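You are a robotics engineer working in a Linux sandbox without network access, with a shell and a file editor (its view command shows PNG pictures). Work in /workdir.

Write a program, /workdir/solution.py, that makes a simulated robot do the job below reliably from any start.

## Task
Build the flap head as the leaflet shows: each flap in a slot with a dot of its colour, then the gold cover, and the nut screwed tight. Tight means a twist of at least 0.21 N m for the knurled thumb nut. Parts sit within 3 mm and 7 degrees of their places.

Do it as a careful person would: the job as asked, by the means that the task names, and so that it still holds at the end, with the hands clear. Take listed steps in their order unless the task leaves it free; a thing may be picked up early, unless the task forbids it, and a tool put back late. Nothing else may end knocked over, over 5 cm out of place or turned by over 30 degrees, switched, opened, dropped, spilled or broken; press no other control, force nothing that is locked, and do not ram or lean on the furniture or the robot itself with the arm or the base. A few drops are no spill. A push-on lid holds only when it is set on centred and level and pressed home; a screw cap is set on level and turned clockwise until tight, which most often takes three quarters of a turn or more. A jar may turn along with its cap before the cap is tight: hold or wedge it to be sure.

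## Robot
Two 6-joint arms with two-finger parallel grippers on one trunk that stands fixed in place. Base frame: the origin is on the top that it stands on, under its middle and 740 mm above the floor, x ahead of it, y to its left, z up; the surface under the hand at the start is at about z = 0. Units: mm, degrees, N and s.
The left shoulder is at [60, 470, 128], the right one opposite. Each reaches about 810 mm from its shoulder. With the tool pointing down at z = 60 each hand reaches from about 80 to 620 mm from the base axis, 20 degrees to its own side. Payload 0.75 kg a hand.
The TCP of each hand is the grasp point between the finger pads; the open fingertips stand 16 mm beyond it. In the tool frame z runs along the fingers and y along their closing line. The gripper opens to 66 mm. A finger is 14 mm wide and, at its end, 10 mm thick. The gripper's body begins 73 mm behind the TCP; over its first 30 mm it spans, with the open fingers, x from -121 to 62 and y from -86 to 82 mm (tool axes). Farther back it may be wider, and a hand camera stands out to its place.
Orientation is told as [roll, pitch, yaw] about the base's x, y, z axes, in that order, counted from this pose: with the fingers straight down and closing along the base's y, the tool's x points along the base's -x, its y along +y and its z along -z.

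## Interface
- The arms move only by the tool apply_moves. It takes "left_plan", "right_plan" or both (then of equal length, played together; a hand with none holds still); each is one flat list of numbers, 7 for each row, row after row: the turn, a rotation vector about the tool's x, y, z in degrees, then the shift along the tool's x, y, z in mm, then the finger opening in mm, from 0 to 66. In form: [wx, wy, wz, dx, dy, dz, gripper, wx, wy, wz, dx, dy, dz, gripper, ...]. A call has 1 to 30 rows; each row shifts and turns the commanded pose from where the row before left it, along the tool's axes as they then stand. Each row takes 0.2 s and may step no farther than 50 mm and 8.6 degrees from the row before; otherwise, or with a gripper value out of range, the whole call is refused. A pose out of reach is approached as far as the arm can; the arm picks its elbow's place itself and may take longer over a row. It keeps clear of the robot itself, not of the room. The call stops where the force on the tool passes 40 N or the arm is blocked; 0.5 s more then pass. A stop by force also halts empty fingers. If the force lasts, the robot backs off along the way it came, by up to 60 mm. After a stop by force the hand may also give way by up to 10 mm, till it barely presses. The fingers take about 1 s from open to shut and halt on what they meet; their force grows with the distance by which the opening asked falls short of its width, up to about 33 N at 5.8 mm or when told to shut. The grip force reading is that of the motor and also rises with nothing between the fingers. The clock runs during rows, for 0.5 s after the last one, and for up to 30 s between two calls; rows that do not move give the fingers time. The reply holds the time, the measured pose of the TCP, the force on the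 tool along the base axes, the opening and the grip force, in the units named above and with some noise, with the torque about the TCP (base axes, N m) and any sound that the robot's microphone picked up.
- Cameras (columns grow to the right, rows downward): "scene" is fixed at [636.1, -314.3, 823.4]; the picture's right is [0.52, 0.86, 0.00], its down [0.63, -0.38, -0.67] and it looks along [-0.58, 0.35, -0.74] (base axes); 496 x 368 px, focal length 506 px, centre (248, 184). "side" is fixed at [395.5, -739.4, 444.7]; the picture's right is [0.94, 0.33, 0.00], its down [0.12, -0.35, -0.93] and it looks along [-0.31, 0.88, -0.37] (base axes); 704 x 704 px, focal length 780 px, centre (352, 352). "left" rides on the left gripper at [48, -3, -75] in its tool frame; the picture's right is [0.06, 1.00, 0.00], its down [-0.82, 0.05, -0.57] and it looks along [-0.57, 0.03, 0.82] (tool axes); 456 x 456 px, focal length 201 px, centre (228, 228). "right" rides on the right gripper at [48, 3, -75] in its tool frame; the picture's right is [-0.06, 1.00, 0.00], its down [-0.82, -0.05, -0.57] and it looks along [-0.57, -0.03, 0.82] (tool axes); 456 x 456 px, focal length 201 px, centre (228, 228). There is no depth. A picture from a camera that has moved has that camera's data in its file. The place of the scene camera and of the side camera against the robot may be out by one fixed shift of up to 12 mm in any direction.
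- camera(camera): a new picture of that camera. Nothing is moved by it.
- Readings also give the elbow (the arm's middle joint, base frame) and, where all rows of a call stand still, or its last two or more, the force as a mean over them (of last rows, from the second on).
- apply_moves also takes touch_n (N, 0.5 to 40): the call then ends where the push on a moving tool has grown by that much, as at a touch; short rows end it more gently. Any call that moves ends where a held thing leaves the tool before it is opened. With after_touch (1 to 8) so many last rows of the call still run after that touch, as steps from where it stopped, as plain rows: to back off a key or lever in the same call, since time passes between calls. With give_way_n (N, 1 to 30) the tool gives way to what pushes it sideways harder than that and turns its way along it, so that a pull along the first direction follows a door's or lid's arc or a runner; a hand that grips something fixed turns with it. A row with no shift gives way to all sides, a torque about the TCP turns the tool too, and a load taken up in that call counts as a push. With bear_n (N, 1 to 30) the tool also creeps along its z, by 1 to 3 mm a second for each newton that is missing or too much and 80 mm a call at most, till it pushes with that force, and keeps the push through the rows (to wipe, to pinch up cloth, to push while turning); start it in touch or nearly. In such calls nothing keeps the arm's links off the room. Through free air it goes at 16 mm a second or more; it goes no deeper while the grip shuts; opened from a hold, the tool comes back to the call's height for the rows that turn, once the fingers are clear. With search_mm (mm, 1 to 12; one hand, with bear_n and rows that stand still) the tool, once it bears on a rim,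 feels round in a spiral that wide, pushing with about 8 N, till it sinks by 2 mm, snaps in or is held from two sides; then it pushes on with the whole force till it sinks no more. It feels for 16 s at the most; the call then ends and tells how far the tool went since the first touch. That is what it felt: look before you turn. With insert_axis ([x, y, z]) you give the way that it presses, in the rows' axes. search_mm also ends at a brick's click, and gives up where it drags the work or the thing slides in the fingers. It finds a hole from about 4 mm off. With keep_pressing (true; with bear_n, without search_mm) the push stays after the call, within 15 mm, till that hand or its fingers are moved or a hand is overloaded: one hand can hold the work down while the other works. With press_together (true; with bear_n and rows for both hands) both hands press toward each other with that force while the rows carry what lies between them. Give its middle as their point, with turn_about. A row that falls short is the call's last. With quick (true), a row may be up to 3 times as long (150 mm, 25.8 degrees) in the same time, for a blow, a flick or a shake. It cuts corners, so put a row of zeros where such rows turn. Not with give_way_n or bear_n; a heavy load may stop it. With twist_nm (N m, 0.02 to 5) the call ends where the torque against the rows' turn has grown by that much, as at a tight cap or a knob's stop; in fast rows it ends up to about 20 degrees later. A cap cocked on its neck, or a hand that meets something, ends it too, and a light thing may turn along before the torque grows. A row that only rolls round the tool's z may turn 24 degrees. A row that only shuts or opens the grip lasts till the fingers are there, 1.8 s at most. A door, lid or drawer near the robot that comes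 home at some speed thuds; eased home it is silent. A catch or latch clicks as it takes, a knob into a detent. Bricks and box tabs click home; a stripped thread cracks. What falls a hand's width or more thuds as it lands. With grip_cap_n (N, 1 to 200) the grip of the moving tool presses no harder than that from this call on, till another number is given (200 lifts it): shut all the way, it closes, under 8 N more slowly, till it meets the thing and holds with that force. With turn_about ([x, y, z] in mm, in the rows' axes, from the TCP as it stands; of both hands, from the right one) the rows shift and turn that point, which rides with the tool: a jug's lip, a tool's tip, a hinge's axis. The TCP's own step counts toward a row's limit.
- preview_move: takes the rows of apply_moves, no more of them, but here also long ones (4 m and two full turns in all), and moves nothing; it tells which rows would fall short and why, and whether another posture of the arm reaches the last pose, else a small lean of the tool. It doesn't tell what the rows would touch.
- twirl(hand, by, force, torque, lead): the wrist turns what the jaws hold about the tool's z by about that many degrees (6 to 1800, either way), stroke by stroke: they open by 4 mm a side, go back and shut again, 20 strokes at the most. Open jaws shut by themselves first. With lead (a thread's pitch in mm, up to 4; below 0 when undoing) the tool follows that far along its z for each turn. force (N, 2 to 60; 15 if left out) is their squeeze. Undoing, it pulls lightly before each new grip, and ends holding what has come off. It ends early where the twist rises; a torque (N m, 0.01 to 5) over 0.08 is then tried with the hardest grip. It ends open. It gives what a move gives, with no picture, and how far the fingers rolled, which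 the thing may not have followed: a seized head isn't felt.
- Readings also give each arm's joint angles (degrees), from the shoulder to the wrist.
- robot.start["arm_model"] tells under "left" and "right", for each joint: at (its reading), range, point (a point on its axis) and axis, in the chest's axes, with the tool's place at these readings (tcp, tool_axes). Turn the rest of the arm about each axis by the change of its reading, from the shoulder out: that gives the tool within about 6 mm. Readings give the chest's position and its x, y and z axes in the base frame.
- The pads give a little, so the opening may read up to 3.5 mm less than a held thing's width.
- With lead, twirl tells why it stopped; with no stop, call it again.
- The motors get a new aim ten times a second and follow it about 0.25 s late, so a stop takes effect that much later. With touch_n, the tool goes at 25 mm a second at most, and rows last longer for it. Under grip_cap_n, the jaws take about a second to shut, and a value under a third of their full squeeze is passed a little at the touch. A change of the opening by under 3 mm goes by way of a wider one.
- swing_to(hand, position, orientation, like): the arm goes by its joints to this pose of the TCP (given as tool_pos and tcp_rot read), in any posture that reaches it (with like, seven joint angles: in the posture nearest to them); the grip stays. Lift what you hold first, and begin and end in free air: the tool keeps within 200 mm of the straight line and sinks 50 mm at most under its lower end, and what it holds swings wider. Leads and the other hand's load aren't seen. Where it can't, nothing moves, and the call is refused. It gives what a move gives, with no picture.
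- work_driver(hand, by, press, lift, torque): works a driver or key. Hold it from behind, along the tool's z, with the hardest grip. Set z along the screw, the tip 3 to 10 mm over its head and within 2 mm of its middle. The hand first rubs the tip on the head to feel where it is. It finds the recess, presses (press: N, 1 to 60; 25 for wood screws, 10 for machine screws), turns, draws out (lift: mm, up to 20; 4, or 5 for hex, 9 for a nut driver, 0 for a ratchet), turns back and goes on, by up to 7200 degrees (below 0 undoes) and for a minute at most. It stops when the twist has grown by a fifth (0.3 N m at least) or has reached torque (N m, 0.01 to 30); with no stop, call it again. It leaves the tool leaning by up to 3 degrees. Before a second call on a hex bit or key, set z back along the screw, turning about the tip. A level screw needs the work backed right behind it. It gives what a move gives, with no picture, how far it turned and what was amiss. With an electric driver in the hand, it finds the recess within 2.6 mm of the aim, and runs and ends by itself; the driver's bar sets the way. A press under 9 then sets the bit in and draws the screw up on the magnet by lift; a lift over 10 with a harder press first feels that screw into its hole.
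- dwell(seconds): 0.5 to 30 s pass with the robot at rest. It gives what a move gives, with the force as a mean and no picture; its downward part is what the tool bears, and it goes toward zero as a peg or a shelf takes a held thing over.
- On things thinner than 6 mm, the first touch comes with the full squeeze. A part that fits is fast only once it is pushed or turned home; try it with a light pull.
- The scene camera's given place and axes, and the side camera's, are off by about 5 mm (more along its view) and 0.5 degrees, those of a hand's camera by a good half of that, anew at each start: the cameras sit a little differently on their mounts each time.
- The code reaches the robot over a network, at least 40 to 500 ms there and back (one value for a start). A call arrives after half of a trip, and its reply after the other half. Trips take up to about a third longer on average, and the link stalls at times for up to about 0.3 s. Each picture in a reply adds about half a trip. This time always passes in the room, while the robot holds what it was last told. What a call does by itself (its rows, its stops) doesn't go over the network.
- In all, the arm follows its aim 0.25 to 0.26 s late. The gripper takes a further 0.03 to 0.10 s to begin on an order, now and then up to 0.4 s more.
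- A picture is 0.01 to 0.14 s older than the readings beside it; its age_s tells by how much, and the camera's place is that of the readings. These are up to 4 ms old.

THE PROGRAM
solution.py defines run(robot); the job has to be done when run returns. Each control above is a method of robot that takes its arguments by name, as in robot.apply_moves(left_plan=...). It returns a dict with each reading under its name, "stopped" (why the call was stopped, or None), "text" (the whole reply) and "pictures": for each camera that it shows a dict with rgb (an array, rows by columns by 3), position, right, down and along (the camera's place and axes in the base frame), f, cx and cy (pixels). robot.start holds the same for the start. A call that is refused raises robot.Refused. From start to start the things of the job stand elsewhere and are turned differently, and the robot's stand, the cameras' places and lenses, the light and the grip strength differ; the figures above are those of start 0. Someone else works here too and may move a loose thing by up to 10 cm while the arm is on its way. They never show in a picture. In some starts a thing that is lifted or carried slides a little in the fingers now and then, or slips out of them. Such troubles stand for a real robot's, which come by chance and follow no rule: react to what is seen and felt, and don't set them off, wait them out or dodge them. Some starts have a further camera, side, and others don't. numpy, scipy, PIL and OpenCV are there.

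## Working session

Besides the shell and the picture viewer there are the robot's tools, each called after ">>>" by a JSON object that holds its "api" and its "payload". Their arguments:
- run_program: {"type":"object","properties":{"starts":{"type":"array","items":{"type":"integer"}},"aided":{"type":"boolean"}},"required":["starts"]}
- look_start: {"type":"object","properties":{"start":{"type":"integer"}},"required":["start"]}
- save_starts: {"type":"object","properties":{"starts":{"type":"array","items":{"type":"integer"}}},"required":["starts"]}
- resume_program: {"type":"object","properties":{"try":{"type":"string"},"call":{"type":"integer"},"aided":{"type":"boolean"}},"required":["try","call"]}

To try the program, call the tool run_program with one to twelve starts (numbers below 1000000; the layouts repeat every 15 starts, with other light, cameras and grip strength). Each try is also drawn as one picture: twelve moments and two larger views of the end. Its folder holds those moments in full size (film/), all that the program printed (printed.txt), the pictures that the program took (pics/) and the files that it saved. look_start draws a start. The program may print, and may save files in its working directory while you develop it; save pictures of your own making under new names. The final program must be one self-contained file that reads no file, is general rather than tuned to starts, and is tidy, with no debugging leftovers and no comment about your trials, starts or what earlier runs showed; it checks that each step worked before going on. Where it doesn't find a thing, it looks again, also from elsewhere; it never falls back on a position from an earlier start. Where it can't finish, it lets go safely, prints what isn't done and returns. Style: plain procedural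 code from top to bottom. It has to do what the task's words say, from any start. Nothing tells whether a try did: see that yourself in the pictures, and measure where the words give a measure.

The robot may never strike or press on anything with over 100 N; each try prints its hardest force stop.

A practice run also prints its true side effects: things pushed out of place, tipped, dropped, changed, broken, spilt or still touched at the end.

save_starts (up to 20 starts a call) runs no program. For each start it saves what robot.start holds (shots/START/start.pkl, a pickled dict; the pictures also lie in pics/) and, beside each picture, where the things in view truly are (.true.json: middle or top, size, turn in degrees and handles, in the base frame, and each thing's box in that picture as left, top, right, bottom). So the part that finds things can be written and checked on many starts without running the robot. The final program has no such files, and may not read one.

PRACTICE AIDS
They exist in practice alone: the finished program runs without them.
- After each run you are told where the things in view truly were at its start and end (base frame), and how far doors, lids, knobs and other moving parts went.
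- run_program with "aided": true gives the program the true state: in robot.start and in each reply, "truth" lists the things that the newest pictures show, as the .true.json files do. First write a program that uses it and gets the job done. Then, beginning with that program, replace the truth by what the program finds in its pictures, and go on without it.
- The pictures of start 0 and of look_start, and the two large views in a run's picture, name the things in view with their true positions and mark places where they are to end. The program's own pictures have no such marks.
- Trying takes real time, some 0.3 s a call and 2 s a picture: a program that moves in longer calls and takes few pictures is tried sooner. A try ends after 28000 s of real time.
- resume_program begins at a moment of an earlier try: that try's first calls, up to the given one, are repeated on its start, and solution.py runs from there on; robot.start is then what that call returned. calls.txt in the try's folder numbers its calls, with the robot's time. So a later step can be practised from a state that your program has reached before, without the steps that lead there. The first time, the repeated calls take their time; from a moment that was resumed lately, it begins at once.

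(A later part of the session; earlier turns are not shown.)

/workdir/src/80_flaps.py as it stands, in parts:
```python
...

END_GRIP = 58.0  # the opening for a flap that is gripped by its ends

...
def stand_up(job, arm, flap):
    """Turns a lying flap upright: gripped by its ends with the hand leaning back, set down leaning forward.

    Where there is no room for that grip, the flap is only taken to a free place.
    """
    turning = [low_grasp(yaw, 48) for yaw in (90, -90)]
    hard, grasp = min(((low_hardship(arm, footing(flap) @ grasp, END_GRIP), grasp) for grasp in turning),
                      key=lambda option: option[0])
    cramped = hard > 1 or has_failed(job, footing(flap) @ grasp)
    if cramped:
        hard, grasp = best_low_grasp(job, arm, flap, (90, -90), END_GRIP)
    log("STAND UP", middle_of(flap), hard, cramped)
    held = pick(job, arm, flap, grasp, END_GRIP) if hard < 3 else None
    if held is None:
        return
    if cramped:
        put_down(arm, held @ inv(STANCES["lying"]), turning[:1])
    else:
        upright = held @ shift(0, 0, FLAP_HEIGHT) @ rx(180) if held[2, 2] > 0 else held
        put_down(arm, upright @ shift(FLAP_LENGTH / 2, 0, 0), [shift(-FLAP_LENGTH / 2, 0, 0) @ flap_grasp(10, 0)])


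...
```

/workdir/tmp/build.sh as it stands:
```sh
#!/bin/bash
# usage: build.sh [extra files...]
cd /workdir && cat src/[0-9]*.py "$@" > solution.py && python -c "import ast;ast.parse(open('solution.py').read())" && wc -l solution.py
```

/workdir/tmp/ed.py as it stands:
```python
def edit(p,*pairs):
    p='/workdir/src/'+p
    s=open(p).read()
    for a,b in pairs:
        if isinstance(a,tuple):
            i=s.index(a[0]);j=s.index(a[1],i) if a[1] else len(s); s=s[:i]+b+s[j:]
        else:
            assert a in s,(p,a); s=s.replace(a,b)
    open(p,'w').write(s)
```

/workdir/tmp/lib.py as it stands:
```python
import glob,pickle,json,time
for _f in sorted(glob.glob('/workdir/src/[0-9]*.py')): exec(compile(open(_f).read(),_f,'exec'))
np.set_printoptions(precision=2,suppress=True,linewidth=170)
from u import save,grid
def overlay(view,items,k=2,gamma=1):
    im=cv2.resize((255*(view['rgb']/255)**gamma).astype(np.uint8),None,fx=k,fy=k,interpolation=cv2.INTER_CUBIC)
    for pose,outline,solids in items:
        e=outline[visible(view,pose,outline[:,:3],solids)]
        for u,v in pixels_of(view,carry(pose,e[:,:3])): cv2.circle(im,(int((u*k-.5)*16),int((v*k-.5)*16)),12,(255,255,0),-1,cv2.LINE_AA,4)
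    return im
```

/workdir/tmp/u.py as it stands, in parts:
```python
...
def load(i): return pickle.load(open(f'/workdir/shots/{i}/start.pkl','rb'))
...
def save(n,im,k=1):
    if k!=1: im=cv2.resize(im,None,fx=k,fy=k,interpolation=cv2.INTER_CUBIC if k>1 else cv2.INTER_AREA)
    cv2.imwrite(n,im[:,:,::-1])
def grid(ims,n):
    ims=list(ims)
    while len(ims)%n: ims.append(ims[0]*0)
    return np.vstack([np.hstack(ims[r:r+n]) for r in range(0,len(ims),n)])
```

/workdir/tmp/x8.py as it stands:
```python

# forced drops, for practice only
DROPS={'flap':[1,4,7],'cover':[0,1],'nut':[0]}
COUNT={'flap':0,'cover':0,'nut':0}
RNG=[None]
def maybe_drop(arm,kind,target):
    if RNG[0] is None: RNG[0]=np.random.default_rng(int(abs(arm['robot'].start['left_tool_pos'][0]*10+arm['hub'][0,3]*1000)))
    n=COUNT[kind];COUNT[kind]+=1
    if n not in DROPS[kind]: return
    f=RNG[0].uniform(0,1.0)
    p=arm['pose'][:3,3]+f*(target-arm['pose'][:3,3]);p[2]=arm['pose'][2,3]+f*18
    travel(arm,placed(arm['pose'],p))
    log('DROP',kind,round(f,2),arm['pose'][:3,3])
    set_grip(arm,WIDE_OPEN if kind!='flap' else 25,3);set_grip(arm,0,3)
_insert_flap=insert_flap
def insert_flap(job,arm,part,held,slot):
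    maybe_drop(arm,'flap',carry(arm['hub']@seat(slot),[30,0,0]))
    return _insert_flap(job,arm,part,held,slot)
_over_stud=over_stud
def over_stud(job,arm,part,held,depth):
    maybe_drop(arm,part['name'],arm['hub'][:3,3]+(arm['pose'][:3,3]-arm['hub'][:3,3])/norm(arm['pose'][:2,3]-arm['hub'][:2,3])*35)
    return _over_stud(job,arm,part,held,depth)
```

>>> {"api": "run_program", "payload": {"starts": [0,1,2,3,4,7]}}

```text
start 0: the program ran to its end; ended at 593 s after 447 calls; force stops 1, the hardest at 47 N; side effects: none; picture: runs/028_start0/film.png
truly, at the start (base frame, mm): red abrasive flap middle [70.0, -176.0, 26.0], turned -175.0 degrees; green abrasive flap middle [137.0, -217.0, 26.0], turned -175.0 degrees; blue abrasive flap middle [6.0, -181.0, 26.0], turned -175.0 degrees; red abrasive flap middle [130.0, -125.0, 26.0], turned -175.0 degrees; green abrasive flap middle [66.0, -130.0, 26.0], turned -175.0 degrees; blue abrasive flap middle [73.0, -222.0, 26.0], turned -175.0 degrees; red abrasive flap middle [10.0, -227.0, 26.0], turned -175.0 degrees; green abrasive flap middle [2.0, -135.0, 26.0], turned -175.0 degrees; blue abrasive flap middle [134.0, -171.0, 26.0], turned -175.0 degrees; gold cover disc middle [174.0, 181.0, 5.0], turned 63.0 degrees; knurled thumb nut middle [56.0, 106.0, 8.0], turned 79.0 degrees; sample clevis pin middle [155.0, 630.0, 38.0], turned 110.0 degrees; black pin block middle [155.0, 630.0, 9.0], turned 86.0 degrees; cream flap holder middle [70.0, -176.0, 8.0], turned 95.0 degrees
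truly, at the end (base frame, mm): red abrasive flap middle [133.0, 58.0, 57.0], turned 120.0 degrees; green abrasive flap middle [141.0, 39.0, 94.0], turned -91.0 degrees; blue abrasive flap middle [6.0, -182.0, 26.0], turned -175.0 degrees; red abrasive flap middle [133.0, -18.0, 57.0], turned -120.0 degrees; green abrasive flap middle [188.0, 48.0, 57.0], turned 40.0 degrees; blue abrasive flap middle [74.0, -223.0, 26.0], turned -175.0 degrees; red abrasive flap middle [198.0, 20.0, 57.0], turned 0.0 degrees; green abrasive flap middle [114.0, 35.0, 58.0], turned 160.0 degrees; blue abrasive flap middle [134.0, -172.0, 26.0], turned -175.0 degrees; gold cover disc middle [174.0, 181.0, 5.0], turned 63.0 degrees; knurled thumb nut middle [56.0, 106.0, 8.0], turned 79.0 degrees; new element middle [215.0, -630.0, 15.0], turned 90.0 degrees; sample clevis pin middle [155.0, 630.0, 38.0], turned 110.0 degrees; black pin block middle [155.0, 630.0, 9.0], turned 86.0 degrees; cream flap holder middle [70.0, -177.0, 8.0], turned 95.0 degrees
Not done: 4 of the flaps, the cover, the nut.

start 1: the program ran to its end; ended at 313 s after 186 calls; force stops 0; side effects: none; picture: runs/028_start1/film.png
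truly, at the start (base frame, mm): red abrasive flap middle [91.0, -159.0, 26.0], turned -167.0 degrees; green abrasive flap middle [164.0, -189.0, 26.0], turned -167.0 degrees; blue abrasive flap middle [29.0, -173.0, 26.0], turned -167.0 degrees; red abrasive flap middle [143.0, -99.0, 26.0], turned -167.0 degrees; green abrasive flap middle [81.0, -114.0, 26.0], turned -167.0 degrees; blue abrasive flap middle [102.0, -204.0, 26.0], turned -167.0 degrees; red abrasive flap middle [40.0, -218.0, 26.0], turned -167.0 degrees; green abrasive flap middle [19.0, -129.0, 26.0], turned -167.0 degrees; blue abrasive flap middle [154.0, -144.0, 26.0], turned -167.0 degrees; gold cover disc middle [232.0, 252.0, 5.0], turned 121.0 degrees; knurled thumb nut middle [43.0, 215.0, 8.0], turned 117.0 degrees; new element middle [215.0, -580.0, 15.0], turned 90.0 degrees; sample clevis pin middle [155.0, 680.0, 38.0], turned 110.0 degrees; black pin block middle [155.0, 680.0, 9.0], turned 86.0 degrees
truly, at the end (base frame, mm): red abrasive flap middle [198.0, 70.0, 57.0], turned 0.0 degrees; green abrasive flap middle [164.0, -189.0, 26.0], turned -167.0 degrees; blue abrasive flap middle [29.0, -173.0, 26.0], turned -167.0 degrees; red abrasive flap middle [106.0, -8.0, 14.0], turned 46.0 degrees; green abrasive flap middle [79.0, -115.0, 26.0], turned -168.0 degrees; blue abrasive flap middle [102.0, -203.0, 26.0], turned -167.0 degrees; red abrasive flap middle [133.0, 108.0, 58.0], turned 120.0 degrees; green abrasive flap middle [19.0, -128.0, 26.0], turned -167.0 degrees; blue abrasive flap middle [154.0, -144.0, 26.0], turned -167.0 degrees; gold cover disc middle [232.0, 252.0, 5.0], turned 121.0 degrees; knurled thumb nut middle [43.0, 215.0, 8.0], turned 117.0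 degrees; new element middle [215.0, -580.0, 15.0], turned 90.0 degrees; sample clevis pin middle [155.0, 680.0, 38.0], turned 110.0 degrees; black pin block middle [155.0, 680.0, 9.0], turned 86.0 degrees; cream flap holder middle [91.0, -158.0, 8.0], turned 103.0 degrees; clear filter bowl middle [185.0, -780.0, 92.0], turned 90.0 degrees
Not done: 7 of the flaps, the cover, the nut.

start 2: the program ran to its end; ended at 318 s after 182 calls; force stops 0; side effects: none; picture: runs/028_start2/film.png
truly, at the start (base frame, mm): red abrasive flap middle [63.0, -186.0, 26.0], turned -169.0 degrees; green abrasive flap middle [135.0, -219.0, 26.0], turned -169.0 degrees; blue abrasive flap middle [0.0, -198.0, 26.0], turned -169.0 degrees; red abrasive flap middle [118.0, -129.0, 26.0], turned -169.0 degrees; green abrasive flap middle [55.0, -141.0, 26.0], turned -169.0 degrees; blue abrasive flap middle [72.0, -231.0, 26.0], turned -169.0 degrees; red abrasive flap middle [9.0, -243.0, 26.0], turned -169.0 degrees; green abrasive flap middle [-8.0, -153.0, 26.0], turned -169.0 degrees; blue abrasive flap middle [126.0, -174.0, 26.0], turned -169.0 degrees; gold cover disc middle [261.0, 134.0, 5.0], turned 55.0 degrees; knurled thumb nut middle [136.0, 215.0, 8.0], turned 60.0 degrees; sample clevis pin middle [155.0, 630.0, 38.0], turned 110.0 degrees; black pin block middle [155.0, 630.0, 9.0], turned 86.0 degrees; new element middle [215.0, -630.0, 15.0], turned 90.0 degrees
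truly, at the end (base frame, mm): red abrasive flap middle [198.0, 20.0, 57.0], turned 0.0 degrees; green abrasive flap middle [135.0, -220.0, 26.0], turned -169.0 degrees; blue abrasive flap middle [0.0, -197.0, 26.0], turned -170.0 degrees; red abrasive flap middle [81.0, -44.0, 13.0], turned 179.0 degrees; green abrasive flap middle [55.0, -141.0, 26.0], turned -170.0 degrees; blue abrasive flap middle [72.0, -231.0, 26.0], turned -170.0 degrees; red abrasive flap middle [133.0, 58.0, 58.0], turned 120.0 degrees; green abrasive flap middle [-8.0, -152.0, 26.0], turned -170.0 degrees; blue abrasive flap middle [126.0, -174.0, 26.0], turned -170.0 degrees; gold cover disc middle [261.0, 134.0, 5.0], turned 55.0 degrees; knurled thumb nut middle [136.0, 215.0, 8.0], turned 60.0 degrees; new element middle [215.0, -630.0, 15.0], turned 90.0 degrees; sample clevis pin middle [155.0, 630.0, 38.0], turned 110.0 degrees; black pin block middle [155.0, 630.0, 9.0], turned 86.0 degrees; cream flap holder middle [63.0, -186.0, 8.0], turned 100.0 degrees
Not done: 7 of the flaps, the cover, the nut.

start 3: the program ran to its end; ended at 482 s after 337 calls; force stops 0; side effects: flap on the floor; picture: runs/028_start3/film.png
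truly, at the start (base frame, mm): red abrasive flap middle [77.0, -162.0, 26.0], turned 166.0 degrees; green abrasive flap middle [127.0, -223.0, 26.0], turned 166.0 degrees; blue abrasive flap middle [15.0, -146.0, 26.0], turned 166.0 degrees; red abrasive flap middle [150.0, -134.0, 26.0], turned 166.0 degrees; green abrasive flap middle [88.0, -118.0, 26.0], turned 166.0 degrees; blue abrasive flap middle [65.0, -207.0, 26.0], turned 166.0 degrees; red abrasive flap middle [3.0, -191.0, 26.0], turned 166.0 degrees; green abrasive flap middle [26.0, -102.0, 26.0], turned 166.0 degrees; blue abrasive flap middle [139.0, -178.0, 26.0], turned 166.0 degrees; gold cover disc middle [247.0, 143.0, 5.0], turned 127.0 degrees; knurled thumb nut middle [103.0, 126.0, 8.0], turned 107.0 degrees; sample clevis pin middle [155.0, 630.0, 38.0], turned 110.0 degrees; new element middle [215.0, -630.0, 15.0], turned 90.0 degrees; black pin block middle [155.0, 630.0, 9.0], turned 86.0 degrees; cream flap holder middle [77.0, -162.0, 8.0], turned 76.0 degrees
truly, at the end (base frame, mm): red abrasive flap middle [198.0, 20.0, 57.0], turned 0.0 degrees; green abrasive flap middle [885.0, -287.0, -734.0], turned -176.0 degrees; blue abrasive flap middle [14.0, -149.0, 26.0], turned 166.0 degrees; red abrasive flap middle [133.0, 57.0, 57.0], turned 120.0 degrees; green abrasive flap middle [188.0, 48.0, 57.0], turned 40.0 degrees; blue abrasive flap middle [65.0, -209.0, 26.0], turned 166.0 degrees; red abrasive flap middle [133.0, -18.0, 57.0], turned -120.0 degrees; green abrasive flap middle [114.0, 35.0, 58.0], turned 160.0 degrees; blue abrasive flap middle [138.0, -180.0, 26.0], turned 166.0 degrees; gold cover disc middle [247.0, 143.0, 5.0], turned 127.0 degrees; knurled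 thumb nut middle [103.0, 126.0, 8.0], turned 107.0 degrees; sample clevis pin middle [155.0, 630.0, 38.0], turned 110.0 degrees; new element middle [215.0, -630.0, 15.0], turned 90.0 degrees; black pin block middle [155.0, 630.0, 9.0], turned 86.0 degrees; cream flap holder middle [76.0, -165.0, 8.0], turned 76.0 degrees
Not done: 4 of the flaps, the cover, the nut.

start 4: the program ran to its end; ended at 536 s after 324 calls; force stops 0; side effects: none; picture: runs/028_start4/film.png
truly, at the start (base frame, mm): red abrasive flap middle [101.0, -148.0, 26.0], turned -176.0 degrees; green abrasive flap middle [168.0, -190.0, 26.0], turned -176.0 degrees; blue abrasive flap middle [37.0, -152.0, 26.0], turned -176.0 degrees; red abrasive flap middle [162.0, -98.0, 26.0], turned -176.0 degrees; green abrasive flap middle [98.0, -102.0, 26.0], turned -176.0 degrees; blue abrasive flap middle [104.0, -194.0, 26.0], turned -176.0 degrees; red abrasive flap middle [40.0, -198.0, 26.0], turned -176.0 degrees; green abrasive flap middle [34.0, -106.0, 26.0], turned -176.0 degrees; blue abrasive flap middle [165.0, -144.0, 26.0], turned -176.0 degrees; gold cover disc middle [138.0, 202.0, 5.0], turned 96.0 degrees; knurled thumb nut middle [21.0, 212.0, 8.0], turned 109.0 degrees; new element middle [165.0, -580.0, 15.0], turned 90.0 degrees; cream flap holder middle [101.0, -148.0, 8.0], turned 94.0 degrees; sample clevis pin middle [105.0, 680.0, 38.0], turned 110.0 degrees
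truly, at the end (base frame, mm): red abrasive flap middle [97.0, 7.0, 16.0], turned 160.0 degrees; green abrasive flap middle [168.0, -190.0, 26.0], turned -176.0 degrees; blue abrasive flap middle [37.0, -152.0, 26.0], turned -176.0 degrees; red abrasive flap middle [83.0, 108.0, 58.0], turned 120.0 degrees; green abrasive flap middle [98.0, -102.0, 26.0], turned -176.0 degrees; blue abrasive flap middle [104.0, -194.0, 26.0], turned -176.0 degrees; red abrasive flap middle [148.0, 70.0, 57.0], turned 0.0 degrees; green abrasive flap middle [34.0, -106.0, 26.0], turned -176.0 degrees; blue abrasive flap middle [165.0, -144.0, 26.0], turned -176.0 degrees; gold cover disc middle [138.0, 202.0, 5.0], turned 96.0 degrees; knurled thumb nut middle [21.0, 212.0, 8.0], turned 109.0 degrees; new element middle [165.0, -580.0, 15.0], turned 90.0 degrees; sample clevis pin middle [105.0, 680.0, 38.0], turned 110.0 degrees; cream flap holder middle [101.0, -148.0, 8.0], turned 94.0 degrees; black pin block middle [105.0, 680.0, 9.0], turned 86.0 degrees; clear filter bowl middle [135.0, -780.0, 92.0], turned 90.0 degrees
Not done: 7 of the flaps, the cover, the nut.

start 7: the program ran to its end; ended at 2633 s after 1415 calls; force stops 2, the hardest at 40 N; side effects: none; picture: runs/028_start7/film.png
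truly, at the start (base frame, mm): red abrasive flap middle [210.0, 151.0, 26.0], turned 15.0 degrees; green abrasive flap middle [137.0, 179.0, 26.0], turned 15.0 degrees; blue abrasive flap middle [272.0, 167.0, 26.0], turned 15.0 degrees; red abrasive flap middle [160.0, 90.0, 26.0], turned 15.0 degrees; green abrasive flap middle [222.0, 107.0, 26.0], turned 15.0 degrees; blue abrasive flap middle [199.0, 196.0, 26.0], turned 15.0 degrees; red abrasive flap middle [261.0, 212.0, 26.0], turned 15.0 degrees; green abrasive flap middle [284.0, 123.0, 26.0], turned 15.0 degrees; blue abrasive flap middle [149.0, 135.0, 26.0], turned 15.0 degrees; gold cover disc middle [3.0, -255.0, 5.0], turned -103.0 degrees; knurled thumb nut middle [146.0, -251.0, 8.0], turned -79.0 degrees; cream flap holder middle [210.0, 151.0, 8.0], turned -75.0 degrees; leaflet middle [488.0, -29.0, 133.0], turned -100.0 degrees
truly, at the end (base frame, mm): red abrasive flap middle [167.0, -33.0, 57.0], turned 60.0 degrees; green abrasive flap middle [138.0, -27.0, 57.0], turned 100.0 degrees; blue abrasive flap middle [137.0, -113.0, 57.0], turned -100.0 degrees; red abrasive flap middle [102.0, -70.0, 57.0], turned 180.0 degrees; green abrasive flap middle [186.0, -85.0, 57.0], turned -20.0 degrees; blue abrasive flap middle [186.0, -55.0, 58.0], turned 20.0 degrees; red abrasive flap middle [167.0, -108.0, 58.0], turned -60.0 degrees; green abrasive flap middle [112.0, -98.0, 57.0], turned -140.0 degrees; blue abrasive flap middle [112.0, -42.0, 57.0], turned 140.0 degrees; gold cover disc middle [145.0, -70.0, 81.0], turned -112.0 degrees; knurled thumb nut middle [145.0, -70.0, 93.0], turned -65.0 degrees; cream flap holder middle [211.0, 153.0, 8.0], turned -75.0 degrees; sample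 clevis pin middle [145.0, -680.0, 38.0], turned -70.0 degrees; black pin block middle [145.0, -680.0, 9.0], turned -94.0 degrees; leaflet middle [464.0, 780.0, 133.0], turned -90.0 degrees
The flap head is built and its nut is tight.
```

```bash
cd /workdir; for s in 0 1 2 3 4; do echo == $s; awk '/DROP/{n++} n>0' runs/028_start$s/log.txt | sed 's/ *\[view \([0-9]*\) t=[0-9]*\]/#\1 /g' | grep -v -E "lower|hover|home|land|hub " | tail -n 24 | cut -c1-150; done
```

```text
== 0
#78    pick 0.72 [ 0.17  0.47 -0.25 -0.33  0.13  0.16]
   gap 41.8 32.8 [ 1.05  0.5   1.34  0.3   0.44 -1.37] 18.225964649085483
   free 25 0.2792750729488919
PUT DOWN [ 60.71 251.78  26.27]
#79 seek green flap left [('upright', 0.75, array([ 48.73, 240.44,  22.9 ]))]
SLOT 7 green flap [ 48.73 240.44  22.9 ] cost 0.02 [ 0. -5.  0.]
#80    pick 0.94 [-0.61 -0.14 -0.05 -2.82 -2.23 -3.67]
#81    pick 0.95 [-0.34  0.3  -0.84 -0.06  0.06 -1.38]
#82    pick 0.93 [-0.01 -0.2   0.58 -0.36 -0.11  0.11]
   gap 10.7 33.4 [-0.58 -0.3   0.19 -1.07 -0.66  0.89] 29.067610746469313
#83    held [ 0.21 -0.06 -0.08  0.12  0.11 -0.07] 10.7
DROP flap 0.77 [139.73  33.56 136.89]
#84    sits 0.19 [0.53 0.02 0.88] False
#85    sits 0.34 [-0.39  0.07 -0.25] False
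#86 seek green flap left []
#87 seek green flap left []
#88 seek green flap right []
#89 seek green flap right []
#90 seek green flap right []
#91 seek green flap right []
#92 seek green flap right []
#93 seek green flap left []
#94 seek green flap left []
#95 seek green flap left []
== 1
#33 seek red flap right [('upright', 0.6, array([119.51,  -4.96,  26.06]))]
SLOT 6 red flap [119.51  -4.96  26.06] cost 0.14 [0. 5. 0.]
#34    pick 0.25 [-0. -0. -0.  0.  0.  0.]
#35 seek red flap right [('lying', 0.57, array([117.58,   6.57,  11.32]))]
   low grasp [346.29 345.62 -90.    45.  ]
STAND UP [117.58   6.57  11.32] 345.6230563144359 True
#36 seek red flap right [('lying', 0.53, array([112.46,   5.88,  11.36]))]
   low grasp [256.93 256.36 -90.    45.  ]
STAND UP [112.46   5.88  11.36] 256.36487800508013 True
#37 seek red flap right [('lying', 0.6, array([114.77,   3.76,  12.47]))]
   low grasp [1726.76 1726.09  -90.     45.  ]
STAND UP [114.77   3.76  12.47] 1726.0907734429404 True
#38 seek red flap right [('lying', 0.59, array([116.71,   7.44,  12.89]))]
   low grasp [1020.83 1020.16  -90.     45.  ]
STAND UP [116.71   7.44  12.89] 1020.1607989543287 True
#39 seek red flap right [('upright', 0.62, array([119.08,  -5.18,  24.98]))]
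SLOT 6 red flap [119.08  -5.18  24.98] cost 0.46 [0. 5. 0.]
#40    pick 0.35 [-0.  0. -0. -0.  0.  0.]
#41 seek red flap right [('lying', 0.54, array([117.06,   5.61,  11.52]))]
   low grasp [131.37 130.8  -90.    45.  ]
STAND UP [117.06   5.61  11.52] 130.79938481181998 True
#42 seek red flap right [('lying', 0.58, array([114.87,   4.63,  13.04]))]
   low grasp [1444.81 1444.23  -90.     45.  ]
STAND UP [114.87   4.63  13.04] 1444.233466205164 True
== 2
#33 seek red flap right [('lying', 0.51, array([ 68.8 , -30.6 ,  10.58]))]
   low grasp [ 11.48  10.97 -90.    30.  ]
STAND UP [ 68.8  -30.6   10.58] 10.970635738544754 True
#34 seek red flap right [('upright', 0.65, array([ 74.78, -48.93,  23.3 ]))]
SLOT 6 red flap [ 74.78 -48.93  23.3 ] cost 0.31 [  0. -10.   0.]
#35    pick 0.4 [0. 0. 0. 0. 0. 0.]
#36 seek red flap right [('lying', 0.49, array([ 71.67, -27.31,   9.09]))]
   low grasp [ 10.04   9.74 -90.    30.  ]
STAND UP [ 71.67 -27.31   9.09] 9.740532390778117 True
#37 seek red flap right [('lying', 0.62, array([ 71.7 , -34.57,  12.41]))]
   low grasp [  5.32   4.82 -90.    30.  ]
STAND UP [ 71.7  -34.57  12.41] 4.815018396139117 True
#38 seek red flap right [('lying', 0.53, array([ 76.86, -32.49,  11.42]))]
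   low grasp [  8.73   8.32 -90.    30.  ]
STAND UP [ 76.86 -32.49  11.42] 8.322279437253675 True
#39 seek red flap right [('lying', 0.49, array([ 68.03, -30.84,  10.46]))]
   low grasp [  9.33   8.82 -90.    30.  ]
STAND UP [ 68.03 -30.84  10.46] 8.821475457190182 True
#40 seek red flap right [('upright', 0.65, array([ 75.43, -48.32,  23.04]))]
SLOT 6 red flap [ 75.43 -48.32  23.04] cost 0.55 [  0. -10.   0.]
#41    pick 0.49 [ 0. -0. -0.  0.  0.  0.]
#42 seek red flap right [('lying', 0.53, array([ 71.69, -27.92,   9.17]))]
   low grasp [  8.86   8.46 -90.    30.  ]
STAND UP [ 71.69 -27.92   9.17] 8.461882026498301 True
== 3
#52    pick 0.91 [0.58 0.22 0.17 1.52 8.82 4.55]
#53    pick 0.92 [ 0.04 -0.18  0.09 -0.75  0.39  0.26]
#54    pick 0.93 [ 0.25  0.06  0.31  0.24  0.19 -0.16]
   gap 11.1 20.7 [ 0.31 -0.36  0.23  0.23 -0.48 -0.28] 36.808984531064226
#55    held [-0.37  0.23 -0.01 -0.32 -0.07  1.08] 11.1
#58    sits 0.7 [0.04 0.08 0.38] True
#59 seek green flap right [('upright', 0.58, array([ 12.31, -97.22,  21.3 ]))]
SLOT 4 green flap [ 12.31 -97.22  21.3 ] cost 0.27 [  0. -20.   0.]
#60    pick 0.98 [ 0.77 -0.    0.03 -1.58  7.63  3.63]
#61    pick 0.89 [ 0.13 -0.12  0.29 -0.42  0.13  0.03]
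#62    pick 0.85 [-0.05 -0.05  0.3  -0.23 -0.09  0.14]
   gap 11.4 20.7 [ 0.65 -0.12  0.46 -0.93 -0.26  0.18] 36.68237918089724
#63    held [-0.31 -0.   -0.42 -0.22  0.25  1.31] 11.4
#66    sits 0.88 [-0.06  0.09  1.63] True
#67 seek green flap right []
#68 seek green flap right []
#69 seek green flap left []
#70 seek green flap left []
#71 seek green flap left []
#72 seek green flap left []
#73 seek green flap left []
#74 seek green flap right []
#75 seek green flap right []
#76 seek green flap right []
== 4
STAND UP [87.35  4.2  12.44] 35.116627258570325 True
#69 seek red flap left []
#70 seek red flap left []
#71 seek red flap right []
#72 seek red flap right []
#73 seek red flap right []
#74 seek red flap right []
#75 seek red flap right []
#76 seek red flap left []
#77 seek red flap left []
#78 seek red flap left [('lying', 0.56, array([87.34,  4.69, 12.24]))]
   low grasp [ 35.55  35.29  90.   -15.  ]
STAND UP [87.34  4.69 12.24] 35.289488231592735 True
#79 seek red flap left []
#80 seek red flap left []
#81 seek red flap right []
#82 seek red flap right []
#83 seek red flap right []
#84 seek red flap right []
#85 seek red flap right []
#86 seek red flap left []
#87 seek red flap left [('lying', 0.53, array([87.33,  4.77, 12.44]))]
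   low grasp [ 35.54  35.28  90.   -15.  ]
STAND UP [87.33  4.77 12.44] 35.27994034310493 True
```

```bash
cd /workdir; cat tmp/show.py; awk '/DROP/{n++} n>0' runs/028_start7/log.txt | sed 's/ *\[view \([0-9]*\) t=[0-9]*\]/#\1 /g' | grep -E "DROP|STAND|PUT|FETCH|fix aim after: stop|free|held|BOTH" | cut -c1-150
```

```text
import sys
from lib import *
run=sys.argv[1];V=pickle.load(open(f'/workdir/runs/{run}/views.pkl','rb'));idx=[int(a) for a in sys.argv[2].split(',')]
k=int(sys.argv[3]) if len(sys.argv)>3 else 2
box=[int(a) for a in sys.argv[4].split(',')] if len(sys.argv)>4 else [0,456,0,456]
ims=[]
for i in idx:
    v=V[i];v['rgb']=v['rgb'].astype(np.float32);items=[]
    for f in v['fits']:
        if f[1] is None: continue
        if f[0]=='hub': items.append((f[1],*hub_scene(*f[2:])))
        else: items.append(f[1:4])
    im=overlay(v,items,k,.8)[box[0]*k:box[1]*k,box[2]*k:box[3]*k].copy();cv2.putText(im,str(i),(5,25),0,.8,(255,0,255),2);ims.append(im)
save('/workdir/tmp/z.png',grid(ims,min(len(ims),max(1,1850//ims[0].shape[1]))))
print(len(V))
DROP flap 0.88 [180.09 -82.21 135.43]
#29    held [-0.11 -0.41  0.26  0.53 -0.24  0.4 ] 10.8
STAND UP [ 134.53 -187.58   10.34] 0.08415176355383523 True
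   free 28 0.18550022674247718
PUT DOWN [ 214.96 -228.54   16.94]
STAND UP [ 213.73 -224.38    9.96] 0.003685227349747246 True
   free 41 0.17757468615395808
PUT DOWN [ 216.7  -300.01   16.28]
STAND UP [ 218.45 -293.11    6.88] 0.41669634417529944 0
   free 68 0.192290329014906
PUT DOWN [ 287.9  -338.05   26.43]
#52    held [ 0.13 -0.08  0.12  1.23  0.02  0.85] 10.8
#62    held [-0.16  0.7   0.07 -0.15 -0.13 -0.48] 10.7
DROP flap 0.27 [139.6  107.87 127.22]
#69    held [ 0.15 -0.03  0.33  0.15 -0.16  0.4 ] 10.8
   fix aim after: stopped in row 3 (left hand): the force on the tool passed its limit at 40 N (the readings are from after the stop); the commanded p
#80    held [-0.12 -0.11 -0.2  -0.2   0.    0.82] 10.7
   fix aim after: stopped in row 4 (left hand): the force on the tool passed its limit at 40 N (the readings are from after the stop); the commanded p
STAND UP [142.2   90.55   6.98] 0.010779739703845239 True
   free 77 0.2098111654209535
PUT DOWN [117.9  253.97  18.78]
STAND UP [125.56 248.7    9.27] 0.002449086266765824 True
   free 15 2.519803335842918
#97    free 31 0.17554012310426526
PUT DOWN [ 74.87 229.57  20.91]
STAND UP [ 77.25 220.65  10.17] 0.05202608455381059 0
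   free 61 0.1937736536071214
PUT DOWN [129.51 300.12  24.69]
#106    held None 11.0
   free 25 0.07120904837464836
PUT DOWN [205.43 323.23  30.26]
#112    held [-0.11  0.26  0.2  -0.39 -0.05  1.35] 10.8
DROP flap 0.7 [167.4   84.62 134.13]
STAND UP [191.97  22.04  11.54] 0.021930826258126333 True
   free 64 0.23885052988185784
PUT DOWN [ 96.81 253.27  20.52]
STAND UP [ 98.36 258.54   8.29] 0.002885576584253239 True
   free 12 2.1656668165498756
#124    free 31 0.17168702843580666
PUT DOWN [ 73.02 228.6   14.66]
STAND UP [ 78.95 219.63  11.06] 0.04484025135088451 0
   free 58 0.17951333432798303
PUT DOWN [156.16 276.01  23.91]
#133    held [-0.27  0.52 -0.1  -0.6   0.1   0.28] 10.9
#141    held [ 0.09  0.53  0.04 -0.07 -0.03  0.94] 10.5
#149    held [-0.03 -0.17  0.42  0.38 -0.35  0.23] 10.7
STAND UP [166.24 122.48  18.59] 0.0005181314630629874 True
   free 15 0.39557454948115855
PUT DOWN [ -1.66 154.92  17.15]
STAND UP [  0.02 161.55   9.41] 0.27356095487278476 0
   free 86 0.15085017017736116
PUT DOWN [ 54.56 215.27  26.63]
#173    held [ 0.34  0.    0.71 -0.51 -0.4  -0.14] 10.7
FETCH cover [   5.08 -252.23    3.81] cost 0.01
   fix aim after: stopped in row 7 (right hand): the held thing left the tool; the commanded pose is now the measured one
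FETCH cover [  -0.38 -251.01    4.59] cost 0.01
#187    held [ 0.04 -0.39  0.    0.09  0.01 -0.04] 54.0
DROP cover 0.04 [   3.   -245.56  126.36]
FETCH cover [   8.51 -242.08    4.56] cost 0.0
#194    held [-0.07 -0.1   0.01 -1.08 -0.03 -0.35] 52.2
DROP cover 0.3 [  40.96 -197.75  131.76]
FETCH cover [  41.2  -197.1     5.13] cost 0.0
#201    held [-0.19 -0.36 -0.01  0.14  0.   -0.53] 54.7
FETCH nut [ 147.86 -247.78   12.79] cost 0.0
#209    held [-0.01  2.01 -0.03 -0.22  0.08  0.47] 29.9
DROP nut 0.68 [ 148.88 -151.11  135.43]
FETCH nut [ 148.74 -153.11   12.25] cost 0.03
#223    held [-0.21  0.12 -0.01  0.75 -0.04  0.15] 30.4
   free 139 0.0654779730870788
PUT DOWN [ 167.28 -202.94   22.34]
FETCH nut [ 170.76 -202.82   12.59] cost 0.01
#229    held [ 0.23  0.71 -0.   -0.04  0.06  0.75] 30.9
```

```bash
cd /workdir/tmp; cat > sh2.py <<'EOF'
import sys
from lib import *
ims=[]
for a in sys.argv[1:]:
    run,i=a.split(':');V=pickle.load(open(f'/workdir/runs/{run}/views.pkl','rb'))
    for j in i.split(','):
        im=V[int(j)]['rgb'].copy();cv2.putText(im,run[4:]+':'+j,(5,25),0,.7,(255,0,255),2);ims.append(im)
save('/workdir/tmp/z.png',grid(ims,min(4,len(ims))))
EOF
python sh2.py 028_start1:33,34,35 028_start2:33,34,35 028_start4:78 028_start0:85
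```

```text
(no output)
```

View /workdir/tmp/z.png

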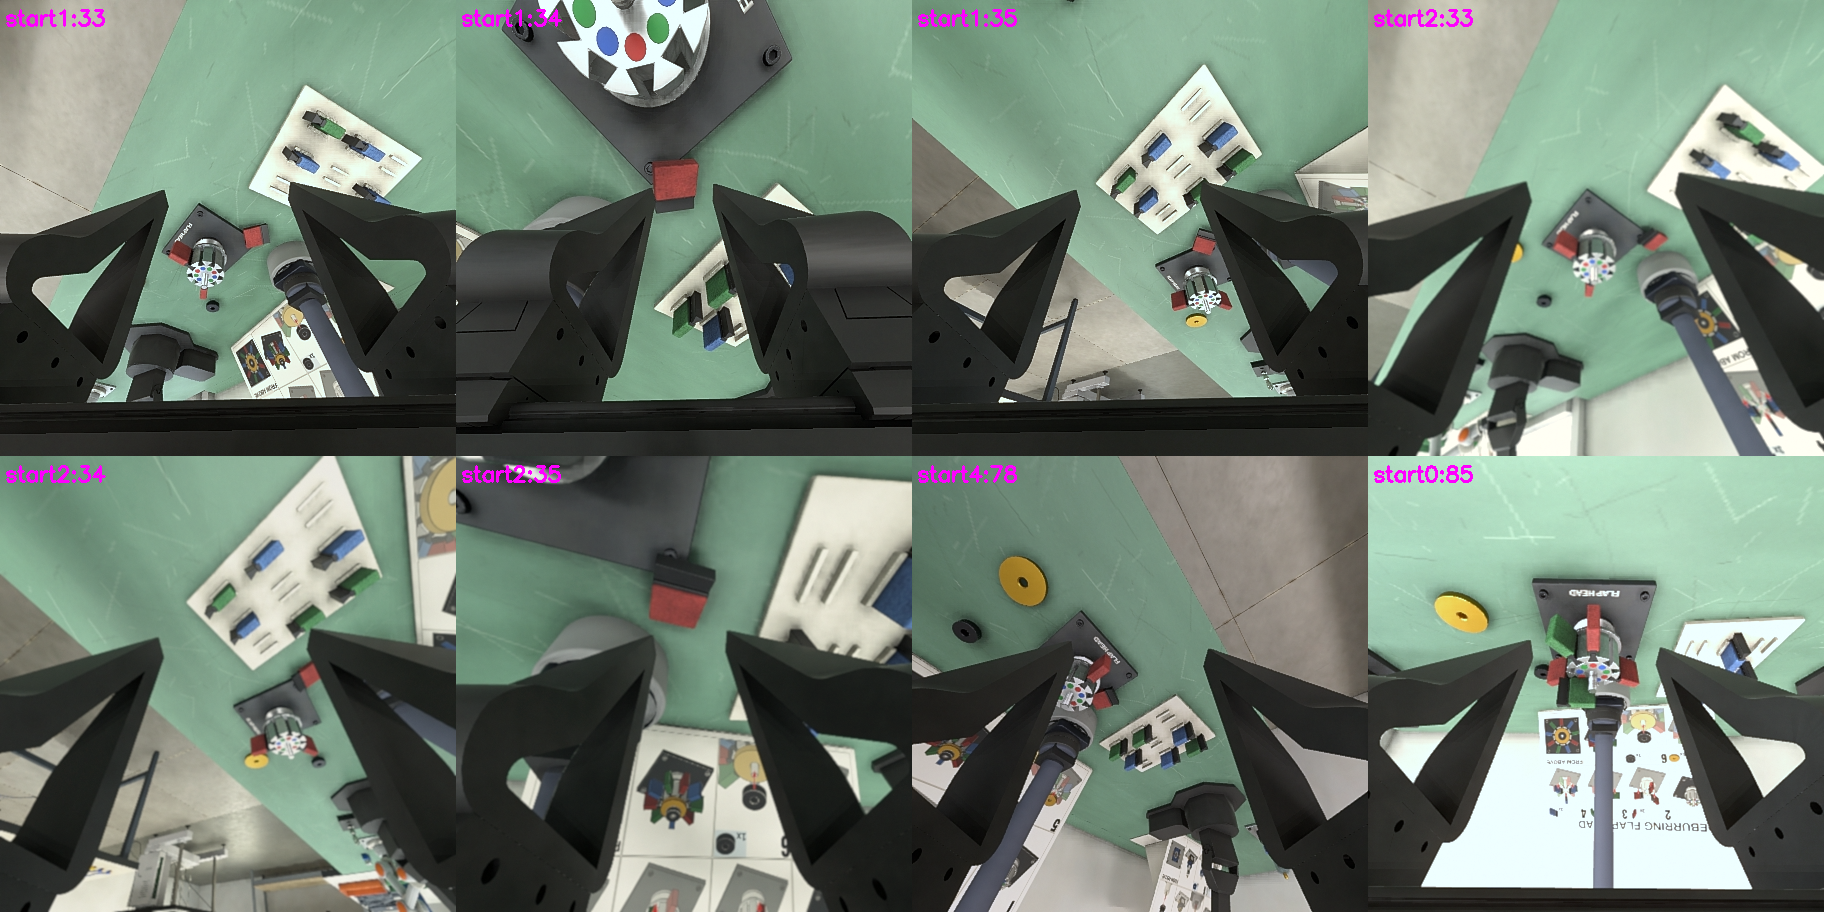

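```bash
cd /workdir/tmp; cat > e.py <<'EOF'
from ed import edit
edit('80_flaps.py',('flap, (90, -90), END_GRIP)','flap, (0, 90, 180, 270), END_GRIP)'),('END_GRIP = 58.0','END_GRIP = 56.0'))
EOF
python e.py
sed -i "s/^DROPS=.*/DROPS={'flap':[],'cover':[0,1,2,3],'nut':[0,1]}/; s/f=RNG\[0\].uniform(0,1.0)/f=RNG[0].uniform(.3,1.0)/" x8.py
cd ..; tmp/build.sh tmp/dev.py tmp/x8.py
```

```text
1877 solution.py
```

>>> {"api": "run_program", "payload": {"starts": [0,1,2,4,9,12]}}

```text
start 0: the program ran to its end; ended at 1335 s after 689 calls; force stops 0; side effects: none; picture: runs/029_start0/film.png
truly, at the start (base frame, mm): red abrasive flap middle [70.0, -176.0, 26.0], turned -175.0 degrees; green abrasive flap middle [137.0, -217.0, 26.0], turned -175.0 degrees; blue abrasive flap middle [6.0, -181.0, 26.0], turned -175.0 degrees; red abrasive flap middle [130.0, -125.0, 26.0], turned -175.0 degrees; green abrasive flap middle [66.0, -130.0, 26.0], turned -175.0 degrees; blue abrasive flap middle [73.0, -222.0, 26.0], turned -175.0 degrees; red abrasive flap middle [10.0, -227.0, 26.0], turned -175.0 degrees; green abrasive flap middle [2.0, -135.0, 26.0], turned -175.0 degrees; blue abrasive flap middle [134.0, -171.0, 26.0], turned -175.0 degrees; gold cover disc middle [174.0, 181.0, 5.0], turned 63.0 degrees; knurled thumb nut middle [56.0, 106.0, 8.0], turned 79.0 degrees; sample clevis pin middle [155.0, 630.0, 38.0], turned 110.0 degrees; black pin block middle [155.0, 630.0, 9.0], turned 86.0 degrees; cream flap holder middle [70.0, -176.0, 8.0], turned 95.0 degrees
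truly, at the end (base frame, mm): red abrasive flap middle [134.0, 58.0, 57.0], turned 120.0 degrees; green abrasive flap middle [188.0, 48.0, 57.0], turned 40.0 degrees; blue abrasive flap middle [114.0, 5.0, 58.0], turned -160.0 degrees; red abrasive flap middle [133.0, -17.0, 57.0], turned -120.0 degrees; green abrasive flap middle [114.0, 35.0, 57.0], turned 160.0 degrees; blue abrasive flap middle [163.0, 63.0, 57.0], turned 80.0 degrees; red abrasive flap middle [199.0, 20.0, 57.0], turned 0.0 degrees; green abrasive flap middle [163.0, -23.0, 57.0], turned -80.0 degrees; blue abrasive flap middle [188.0, -8.0, 57.0], turned -40.0 degrees; gold cover disc middle [156.0, 20.0, 81.0], turned 27.0 degrees; knurled thumb nut middle [-85.0, 53.0, 8.0], turned 164.0 degrees; sample clevis pin middle [155.0, 630.0, 38.0], turned 110.0 degrees; black pin block middle [155.0, 630.0, 9.0], turned 86.0 degrees; cream flap holder middle [70.0, -174.0, 8.0], turned 95.0 degrees
Not done: the nut.

start 1: the program ran to its end; ended at 2180 s after 888 calls; force stops 0; side effects: none; picture: runs/029_start1/film.png
truly, at the start (base frame, mm): red abrasive flap middle [91.0, -159.0, 26.0], turned -167.0 degrees; green abrasive flap middle [164.0, -189.0, 26.0], turned -167.0 degrees; blue abrasive flap middle [29.0, -173.0, 26.0], turned -167.0 degrees; red abrasive flap middle [143.0, -99.0, 26.0], turned -167.0 degrees; green abrasive flap middle [81.0, -114.0, 26.0], turned -167.0 degrees; blue abrasive flap middle [102.0, -204.0, 26.0], turned -167.0 degrees; red abrasive flap middle [40.0, -218.0, 26.0], turned -167.0 degrees; green abrasive flap middle [19.0, -129.0, 26.0], turned -167.0 degrees; blue abrasive flap middle [154.0, -144.0, 26.0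], turned -167.0 degrees; gold cover disc middle [232.0, 252.0, 5.0], turned 121.0 degrees; knurled thumb nut middle [43.0, 215.0, 8.0], turned 117.0 degrees; new element middle [215.0, -580.0, 15.0], turned 90.0 degrees; sample clevis pin middle [155.0, 680.0, 38.0], turned 110.0 degrees; black pin block middle [155.0, 680.0, 9.0], turned 86.0 degrees
truly, at the end (base frame, mm): red abrasive flap middle [198.0, 70.0, 57.0], turned 0.0 degrees; green abrasive flap middle [188.0, 98.0, 57.0], turned 40.0 degrees; blue abrasive flap middle [163.0, 113.0, 57.0], turned 80.0 degrees; red abrasive flap middle [134.0, 108.0, 57.0], turned 120.0 degrees; green abrasive flap middle [114.0, 85.0, 57.0], turned 160.0 degrees; blue abrasive flap middle [188.0, 42.0, 57.0], turned -40.0 degrees; red abrasive flap middle [133.0, 33.0, 57.0], turned -120.0 degrees; green abrasive flap middle [162.0, 27.0, 57.0], turned -80.0 degrees; blue abrasive flap middle [114.0, 55.0, 57.0], turned -160.0 degrees; gold cover disc middle [155.0, 70.0, 81.0], turned -151.0 degrees; knurled thumb nut middle [-1.0, 203.0, 15.0], turned -62.0 degrees; new element middle [215.0, -580.0, 15.0], turned 90.0 degrees; sample clevis pin middle [155.0, 680.0, 38.0], turned 110.0 degrees; black pin block middle [155.0, 680.0, 9.0], turned 86.0 degrees; cream flap holder middle [92.0, -162.0, 8.0], turned 104.0 degrees; clear filter bowl middle [185.0, -780.0, 92.0], turned 90.0 degrees
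Not done: the nut.

start 2: the program ran to its end; ended at 968 s after 484 calls; force stops 0; side effects: flap cover on the floor; picture: runs/029_start2/film.png
truly, at the start (base frame, mm): red abrasive flap middle [63.0, -186.0, 26.0], turned -169.0 degrees; green abrasive flap middle [135.0, -219.0, 26.0], turned -169.0 degrees; blue abrasive flap middle [0.0, -198.0, 26.0], turned -169.0 degrees; red abrasive flap middle [118.0, -129.0, 26.0], turned -169.0 degrees; green abrasive flap middle [55.0, -141.0, 26.0], turned -169.0 degrees; blue abrasive flap middle [72.0, -231.0, 26.0], turned -169.0 degrees; red abrasive flap middle [9.0, -243.0, 26.0], turned -169.0 degrees; green abrasive flap middle [-8.0, -153.0, 26.0], turned -169.0 degrees; blue abrasive flap middle [126.0, -174.0, 26.0], turned -169.0 degrees; gold cover disc middle [261.0, 134.0, 5.0], turned 55.0 degrees; knurled thumb nut middle [136.0, 215.0, 8.0], turned 60.0 degrees; sample clevis pin middle [155.0, 630.0, 38.0], turned 110.0 degrees; black pin block middle [155.0, 630.0, 9.0], turned 86.0 degrees; new element middle [215.0, -630.0, 15.0], turned 90.0 degrees
truly, at the end (base frame, mm): red abrasive flap middle [198.0, 20.0, 57.0], turned 0.0 degrees; green abrasive flap middle [188.0, 48.0, 57.0], turned 40.0 degrees; blue abrasive flap middle [188.0, -8.0, 57.0], turned -40.0 degrees; red abrasive flap middle [133.0, 57.0, 57.0], turned 120.0 degrees; green abrasive flap middle [114.0, 35.0, 58.0], turned 160.0 degrees; blue abrasive flap middle [162.0, 63.0, 57.0], turned 80.0 degrees; red abrasive flap middle [133.0, -18.0, 57.0], turned -120.0 degrees; green abrasive flap middle [163.0, -23.0, 57.0], turned -80.0 degrees; blue abrasive flap middle [114.0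, 5.0, 57.0], turned -160.0 degrees; gold cover disc middle [490.0, 286.0, -735.0], turned 145.0 degrees; knurled thumb nut middle [136.0, 215.0, 8.0], turned 60.0 degrees; new element middle [215.0, -630.0, 15.0], turned 90.0 degrees; sample clevis pin middle [155.0, 630.0, 38.0], turned 110.0 degrees; black pin block middle [155.0, 630.0, 9.0], turned 86.0 degrees; cream flap holder middle [63.0, -185.0, 8.0], turned 100.0 degrees
Not done: the cover, the nut.

start 4: the program ran to its end; ended at 1884 s after 781 calls; force stops 0; side effects: none; picture: runs/029_start4/film.png
truly, at the start (base frame, mm): red abrasive flap middle [101.0, -148.0, 26.0], turned -176.0 degrees; green abrasive flap middle [168.0, -190.0, 26.0], turned -176.0 degrees; blue abrasive flap middle [37.0, -152.0, 26.0], turned -176.0 degrees; red abrasive flap middle [162.0, -98.0, 26.0], turned -176.0 degrees; green abrasive flap middle [98.0, -102.0, 26.0], turned -176.0 degrees; blue abrasive flap middle [104.0, -194.0, 26.0], turned -176.0 degrees; red abrasive flap middle [40.0, -198.0, 26.0], turned -176.0 degrees; green abrasive flap middle [34.0, -106.0, 26.0], turned -176.0 degrees; blue abrasive flap middle [165.0, -144.0, 26.0], turned -176.0 degrees; gold cover disc middle [138.0, 202.0, 5.0], turned 96.0 degrees; knurled thumb nut middle [21.0, 212.0, 8.0], turned 109.0 degrees; new element middle [165.0, -580.0, 15.0], turned 90.0 degrees; cream flap holder middle [101.0, -148.0, 8.0], turned 94.0 degrees; sample clevis pin middle [105.0, 680.0, 38.0], turned 110.0 degrees
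truly, at the end (base frame, mm): red abrasive flap middle [83.0, 108.0, 57.0], turned 120.0 degrees; green abrasive flap middle [138.0, 98.0, 57.0], turned 40.0 degrees; blue abrasive flap middle [112.0, 113.0, 57.0], turned 80.0 degrees; red abrasive flap middle [83.0, 33.0, 57.0], turned -120.0 degrees; green abrasive flap middle [64.0, 85.0, 57.0], turned 160.0 degrees; blue abrasive flap middle [138.0, 42.0, 57.0], turned -40.0 degrees; red abrasive flap middle [148.0, 70.0, 57.0], turned 0.0 degrees; green abrasive flap middle [113.0, 27.0, 57.0], turned -80.0 degrees; blue abrasive flap middle [64.0, 55.0, 61.0], turned -160.0 degrees; gold cover disc middle [111.0, 110.0, 80.0], turned 97.0 degrees; knurled thumb nut middle [-45.0, 39.0, 15.0], turned 120.0 degrees; new element middle [165.0, -580.0, 15.0], turned 90.0 degrees; sample clevis pin middle [105.0, 680.0, 38.0], turned 110.0 degrees; cream flap holder middle [101.0, -153.0, 8.0], turned 94.0 degrees; black pin block middle [105.0, 680.0, 9.0], turned 86.0 degrees; clear filter bowl middle [135.0, -780.0, 92.0], turned 90.0 degrees
Not done: the nut.

start 9: the program ran to its end; ended at 1641 s after 893 calls; force stops 0; side effects: none; picture: runs/029_start9/film.png
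truly, at the start (base frame, mm): red abrasive flap middle [91.0, -163.0, 26.0], turned 159.0 degrees; green abrasive flap middle [135.0, -229.0, 26.0], turned 159.0 degrees; blue abrasive flap middle [32.0, -140.0, 26.0], turned 159.0 degrees; red abrasive flap middle [168.0, -143.0, 26.0], turned 159.0 degrees; green abrasive flap middle [108.0, -120.0, 26.0], turned 159.0 degrees; blue abrasive flap middle [75.0, -206.0, 26.0], turned 159.0 degrees; red abrasive flap middle [15.0, -183.0, 26.0], turned 159.0 degrees; green abrasive flap middle [48.0, -97.0, 26.0], turned 159.0 degrees; blue abrasive flap middle [151.0, -186.0, 26.0], turned 159.0 degrees; gold cover disc middle [106.0, 297.0, 5.0], turned 73.0 degrees; knurled thumb nut middle [68.0, 224.0, 8.0], turned 120.0 degrees; new element middle [165.0, -580.0, 15.0], turned 90.0 degrees; sample clevis pin middle [105.0, 680.0, 38.0], turned 110.0 degrees
truly, at the end (base frame, mm): red abrasive flap middle [83.0, 32.0, 57.0], turned -120.0 degrees; green abrasive flap middle [138.0, 98.0, 57.0], turned 40.0 degrees; blue abrasive flap middle [64.0, 55.0, 57.0], turned -160.0 degrees; red abrasive flap middle [83.0, 107.0, 57.0], turned 120.0 degrees; green abrasive flap middle [64.0, 85.0, 57.0], turned 160.0 degrees; blue abrasive flap middle [138.0, 42.0, 57.0], turned -40.0 degrees; red abrasive flap middle [149.0, 70.0, 57.0], turned 0.0 degrees; green abrasive flap middle [112.0, 27.0, 57.0], turned -80.0 degrees; blue abrasive flap middle [113.0, 113.0, 57.0], turned 80.0 degrees; gold cover disc middle [105.0, 69.0, 81.0], turned 48.0 degrees; knurled thumb nut middle [105.0, 70.0, 93.0], turned 147.0 degrees; new element middle [165.0, -580.0, 15.0], turned 90.0 degrees; cream flap holder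 middle [91.0, -164.0, 8.0], turned 69.0 degrees; black pin block middle [105.0, 680.0, 9.0], turned 86.0 degrees; clear filter bowl middle [135.0, -780.0, 92.0], turned 90.0 degrees
The flap head is built and its nut is tight.

start 12: the program ran to its end; ended at 956 s after 533 calls; force stops 0; side effects: none; picture: runs/029_start12/film.png
truly, at the start (base frame, mm): red abrasive flap middle [152.0, -162.0, 26.0], turned -167.0 degrees; green abrasive flap middle [225.0, -192.0, 26.0], turned -167.0 degrees; blue abrasive flap middle [90.0, -177.0, 26.0], turned -167.0 degrees; red abrasive flap middle [204.0, -102.0, 26.0], turned -167.0 degrees; green abrasive flap middle [142.0, -117.0, 26.0], turned -167.0 degrees; blue abrasive flap middle [163.0, -207.0, 26.0], turned -167.0 degrees; red abrasive flap middle [101.0, -221.0, 26.0], turned -167.0 degrees; green abrasive flap middle [79.0, -132.0, 26.0], turned -167.0 degrees; blue abrasive flap middle [215.0, -147.0, 26.0], turned -167.0 degrees; gold cover disc middle [238.0, 241.0, 5.0], turned 113.0 degrees; knurled thumb nut middle [123.0, 239.0, 8.0], turned 85.0 degrees; sample clevis pin middle [155.0, 630.0, 38.0], turned 110.0 degrees; new element middle [215.0, -630.0, 15.0], turned 90.0 degrees; black pin block middle [155.0, 630.0, 9.0], turned 86.0 degrees
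truly, at the end (base frame, mm): red abrasive flap middle [198.0, 20.0, 57.0], turned 0.0 degrees; green abrasive flap middle [188.0, 48.0, 57.0], turned 40.0 degrees; blue abrasive flap middle [188.0, -8.0, 57.0], turned -40.0 degrees; red abrasive flap middle [133.0, 58.0, 58.0], turned 120.0 degrees; green abrasive flap middle [163.0, -23.0, 57.0], turned -80.0 degrees; blue abrasive flap middle [162.0, 63.0, 57.0], turned 80.0 degrees; red abrasive flap middle [133.0, -18.0, 57.0], turned -120.0 degrees; green abrasive flap middle [114.0, 35.0, 57.0], turned 160.0 degrees; blue abrasive flap middle [114.0, 5.0, 57.0], turned -160.0 degrees; gold cover disc middle [167.0, 304.0, 27.0], turned 93.0 degrees; knurled thumb nut middle [123.0, 239.0, 8.0], turned 85.0 degrees; sample clevis pin middle [155.0, 630.0, 38.0], turned 110.0 degrees; new element middle [215.0, -630.0, 15.0], turned 90.0 degrees; black pin block middle [155.0, 630.0, 9.0], turned 86.0 degrees; cream flap holder middle [153.0, -163.0, 8.0], turned 103.0 degrees
Not done: the cover, the nut.
```

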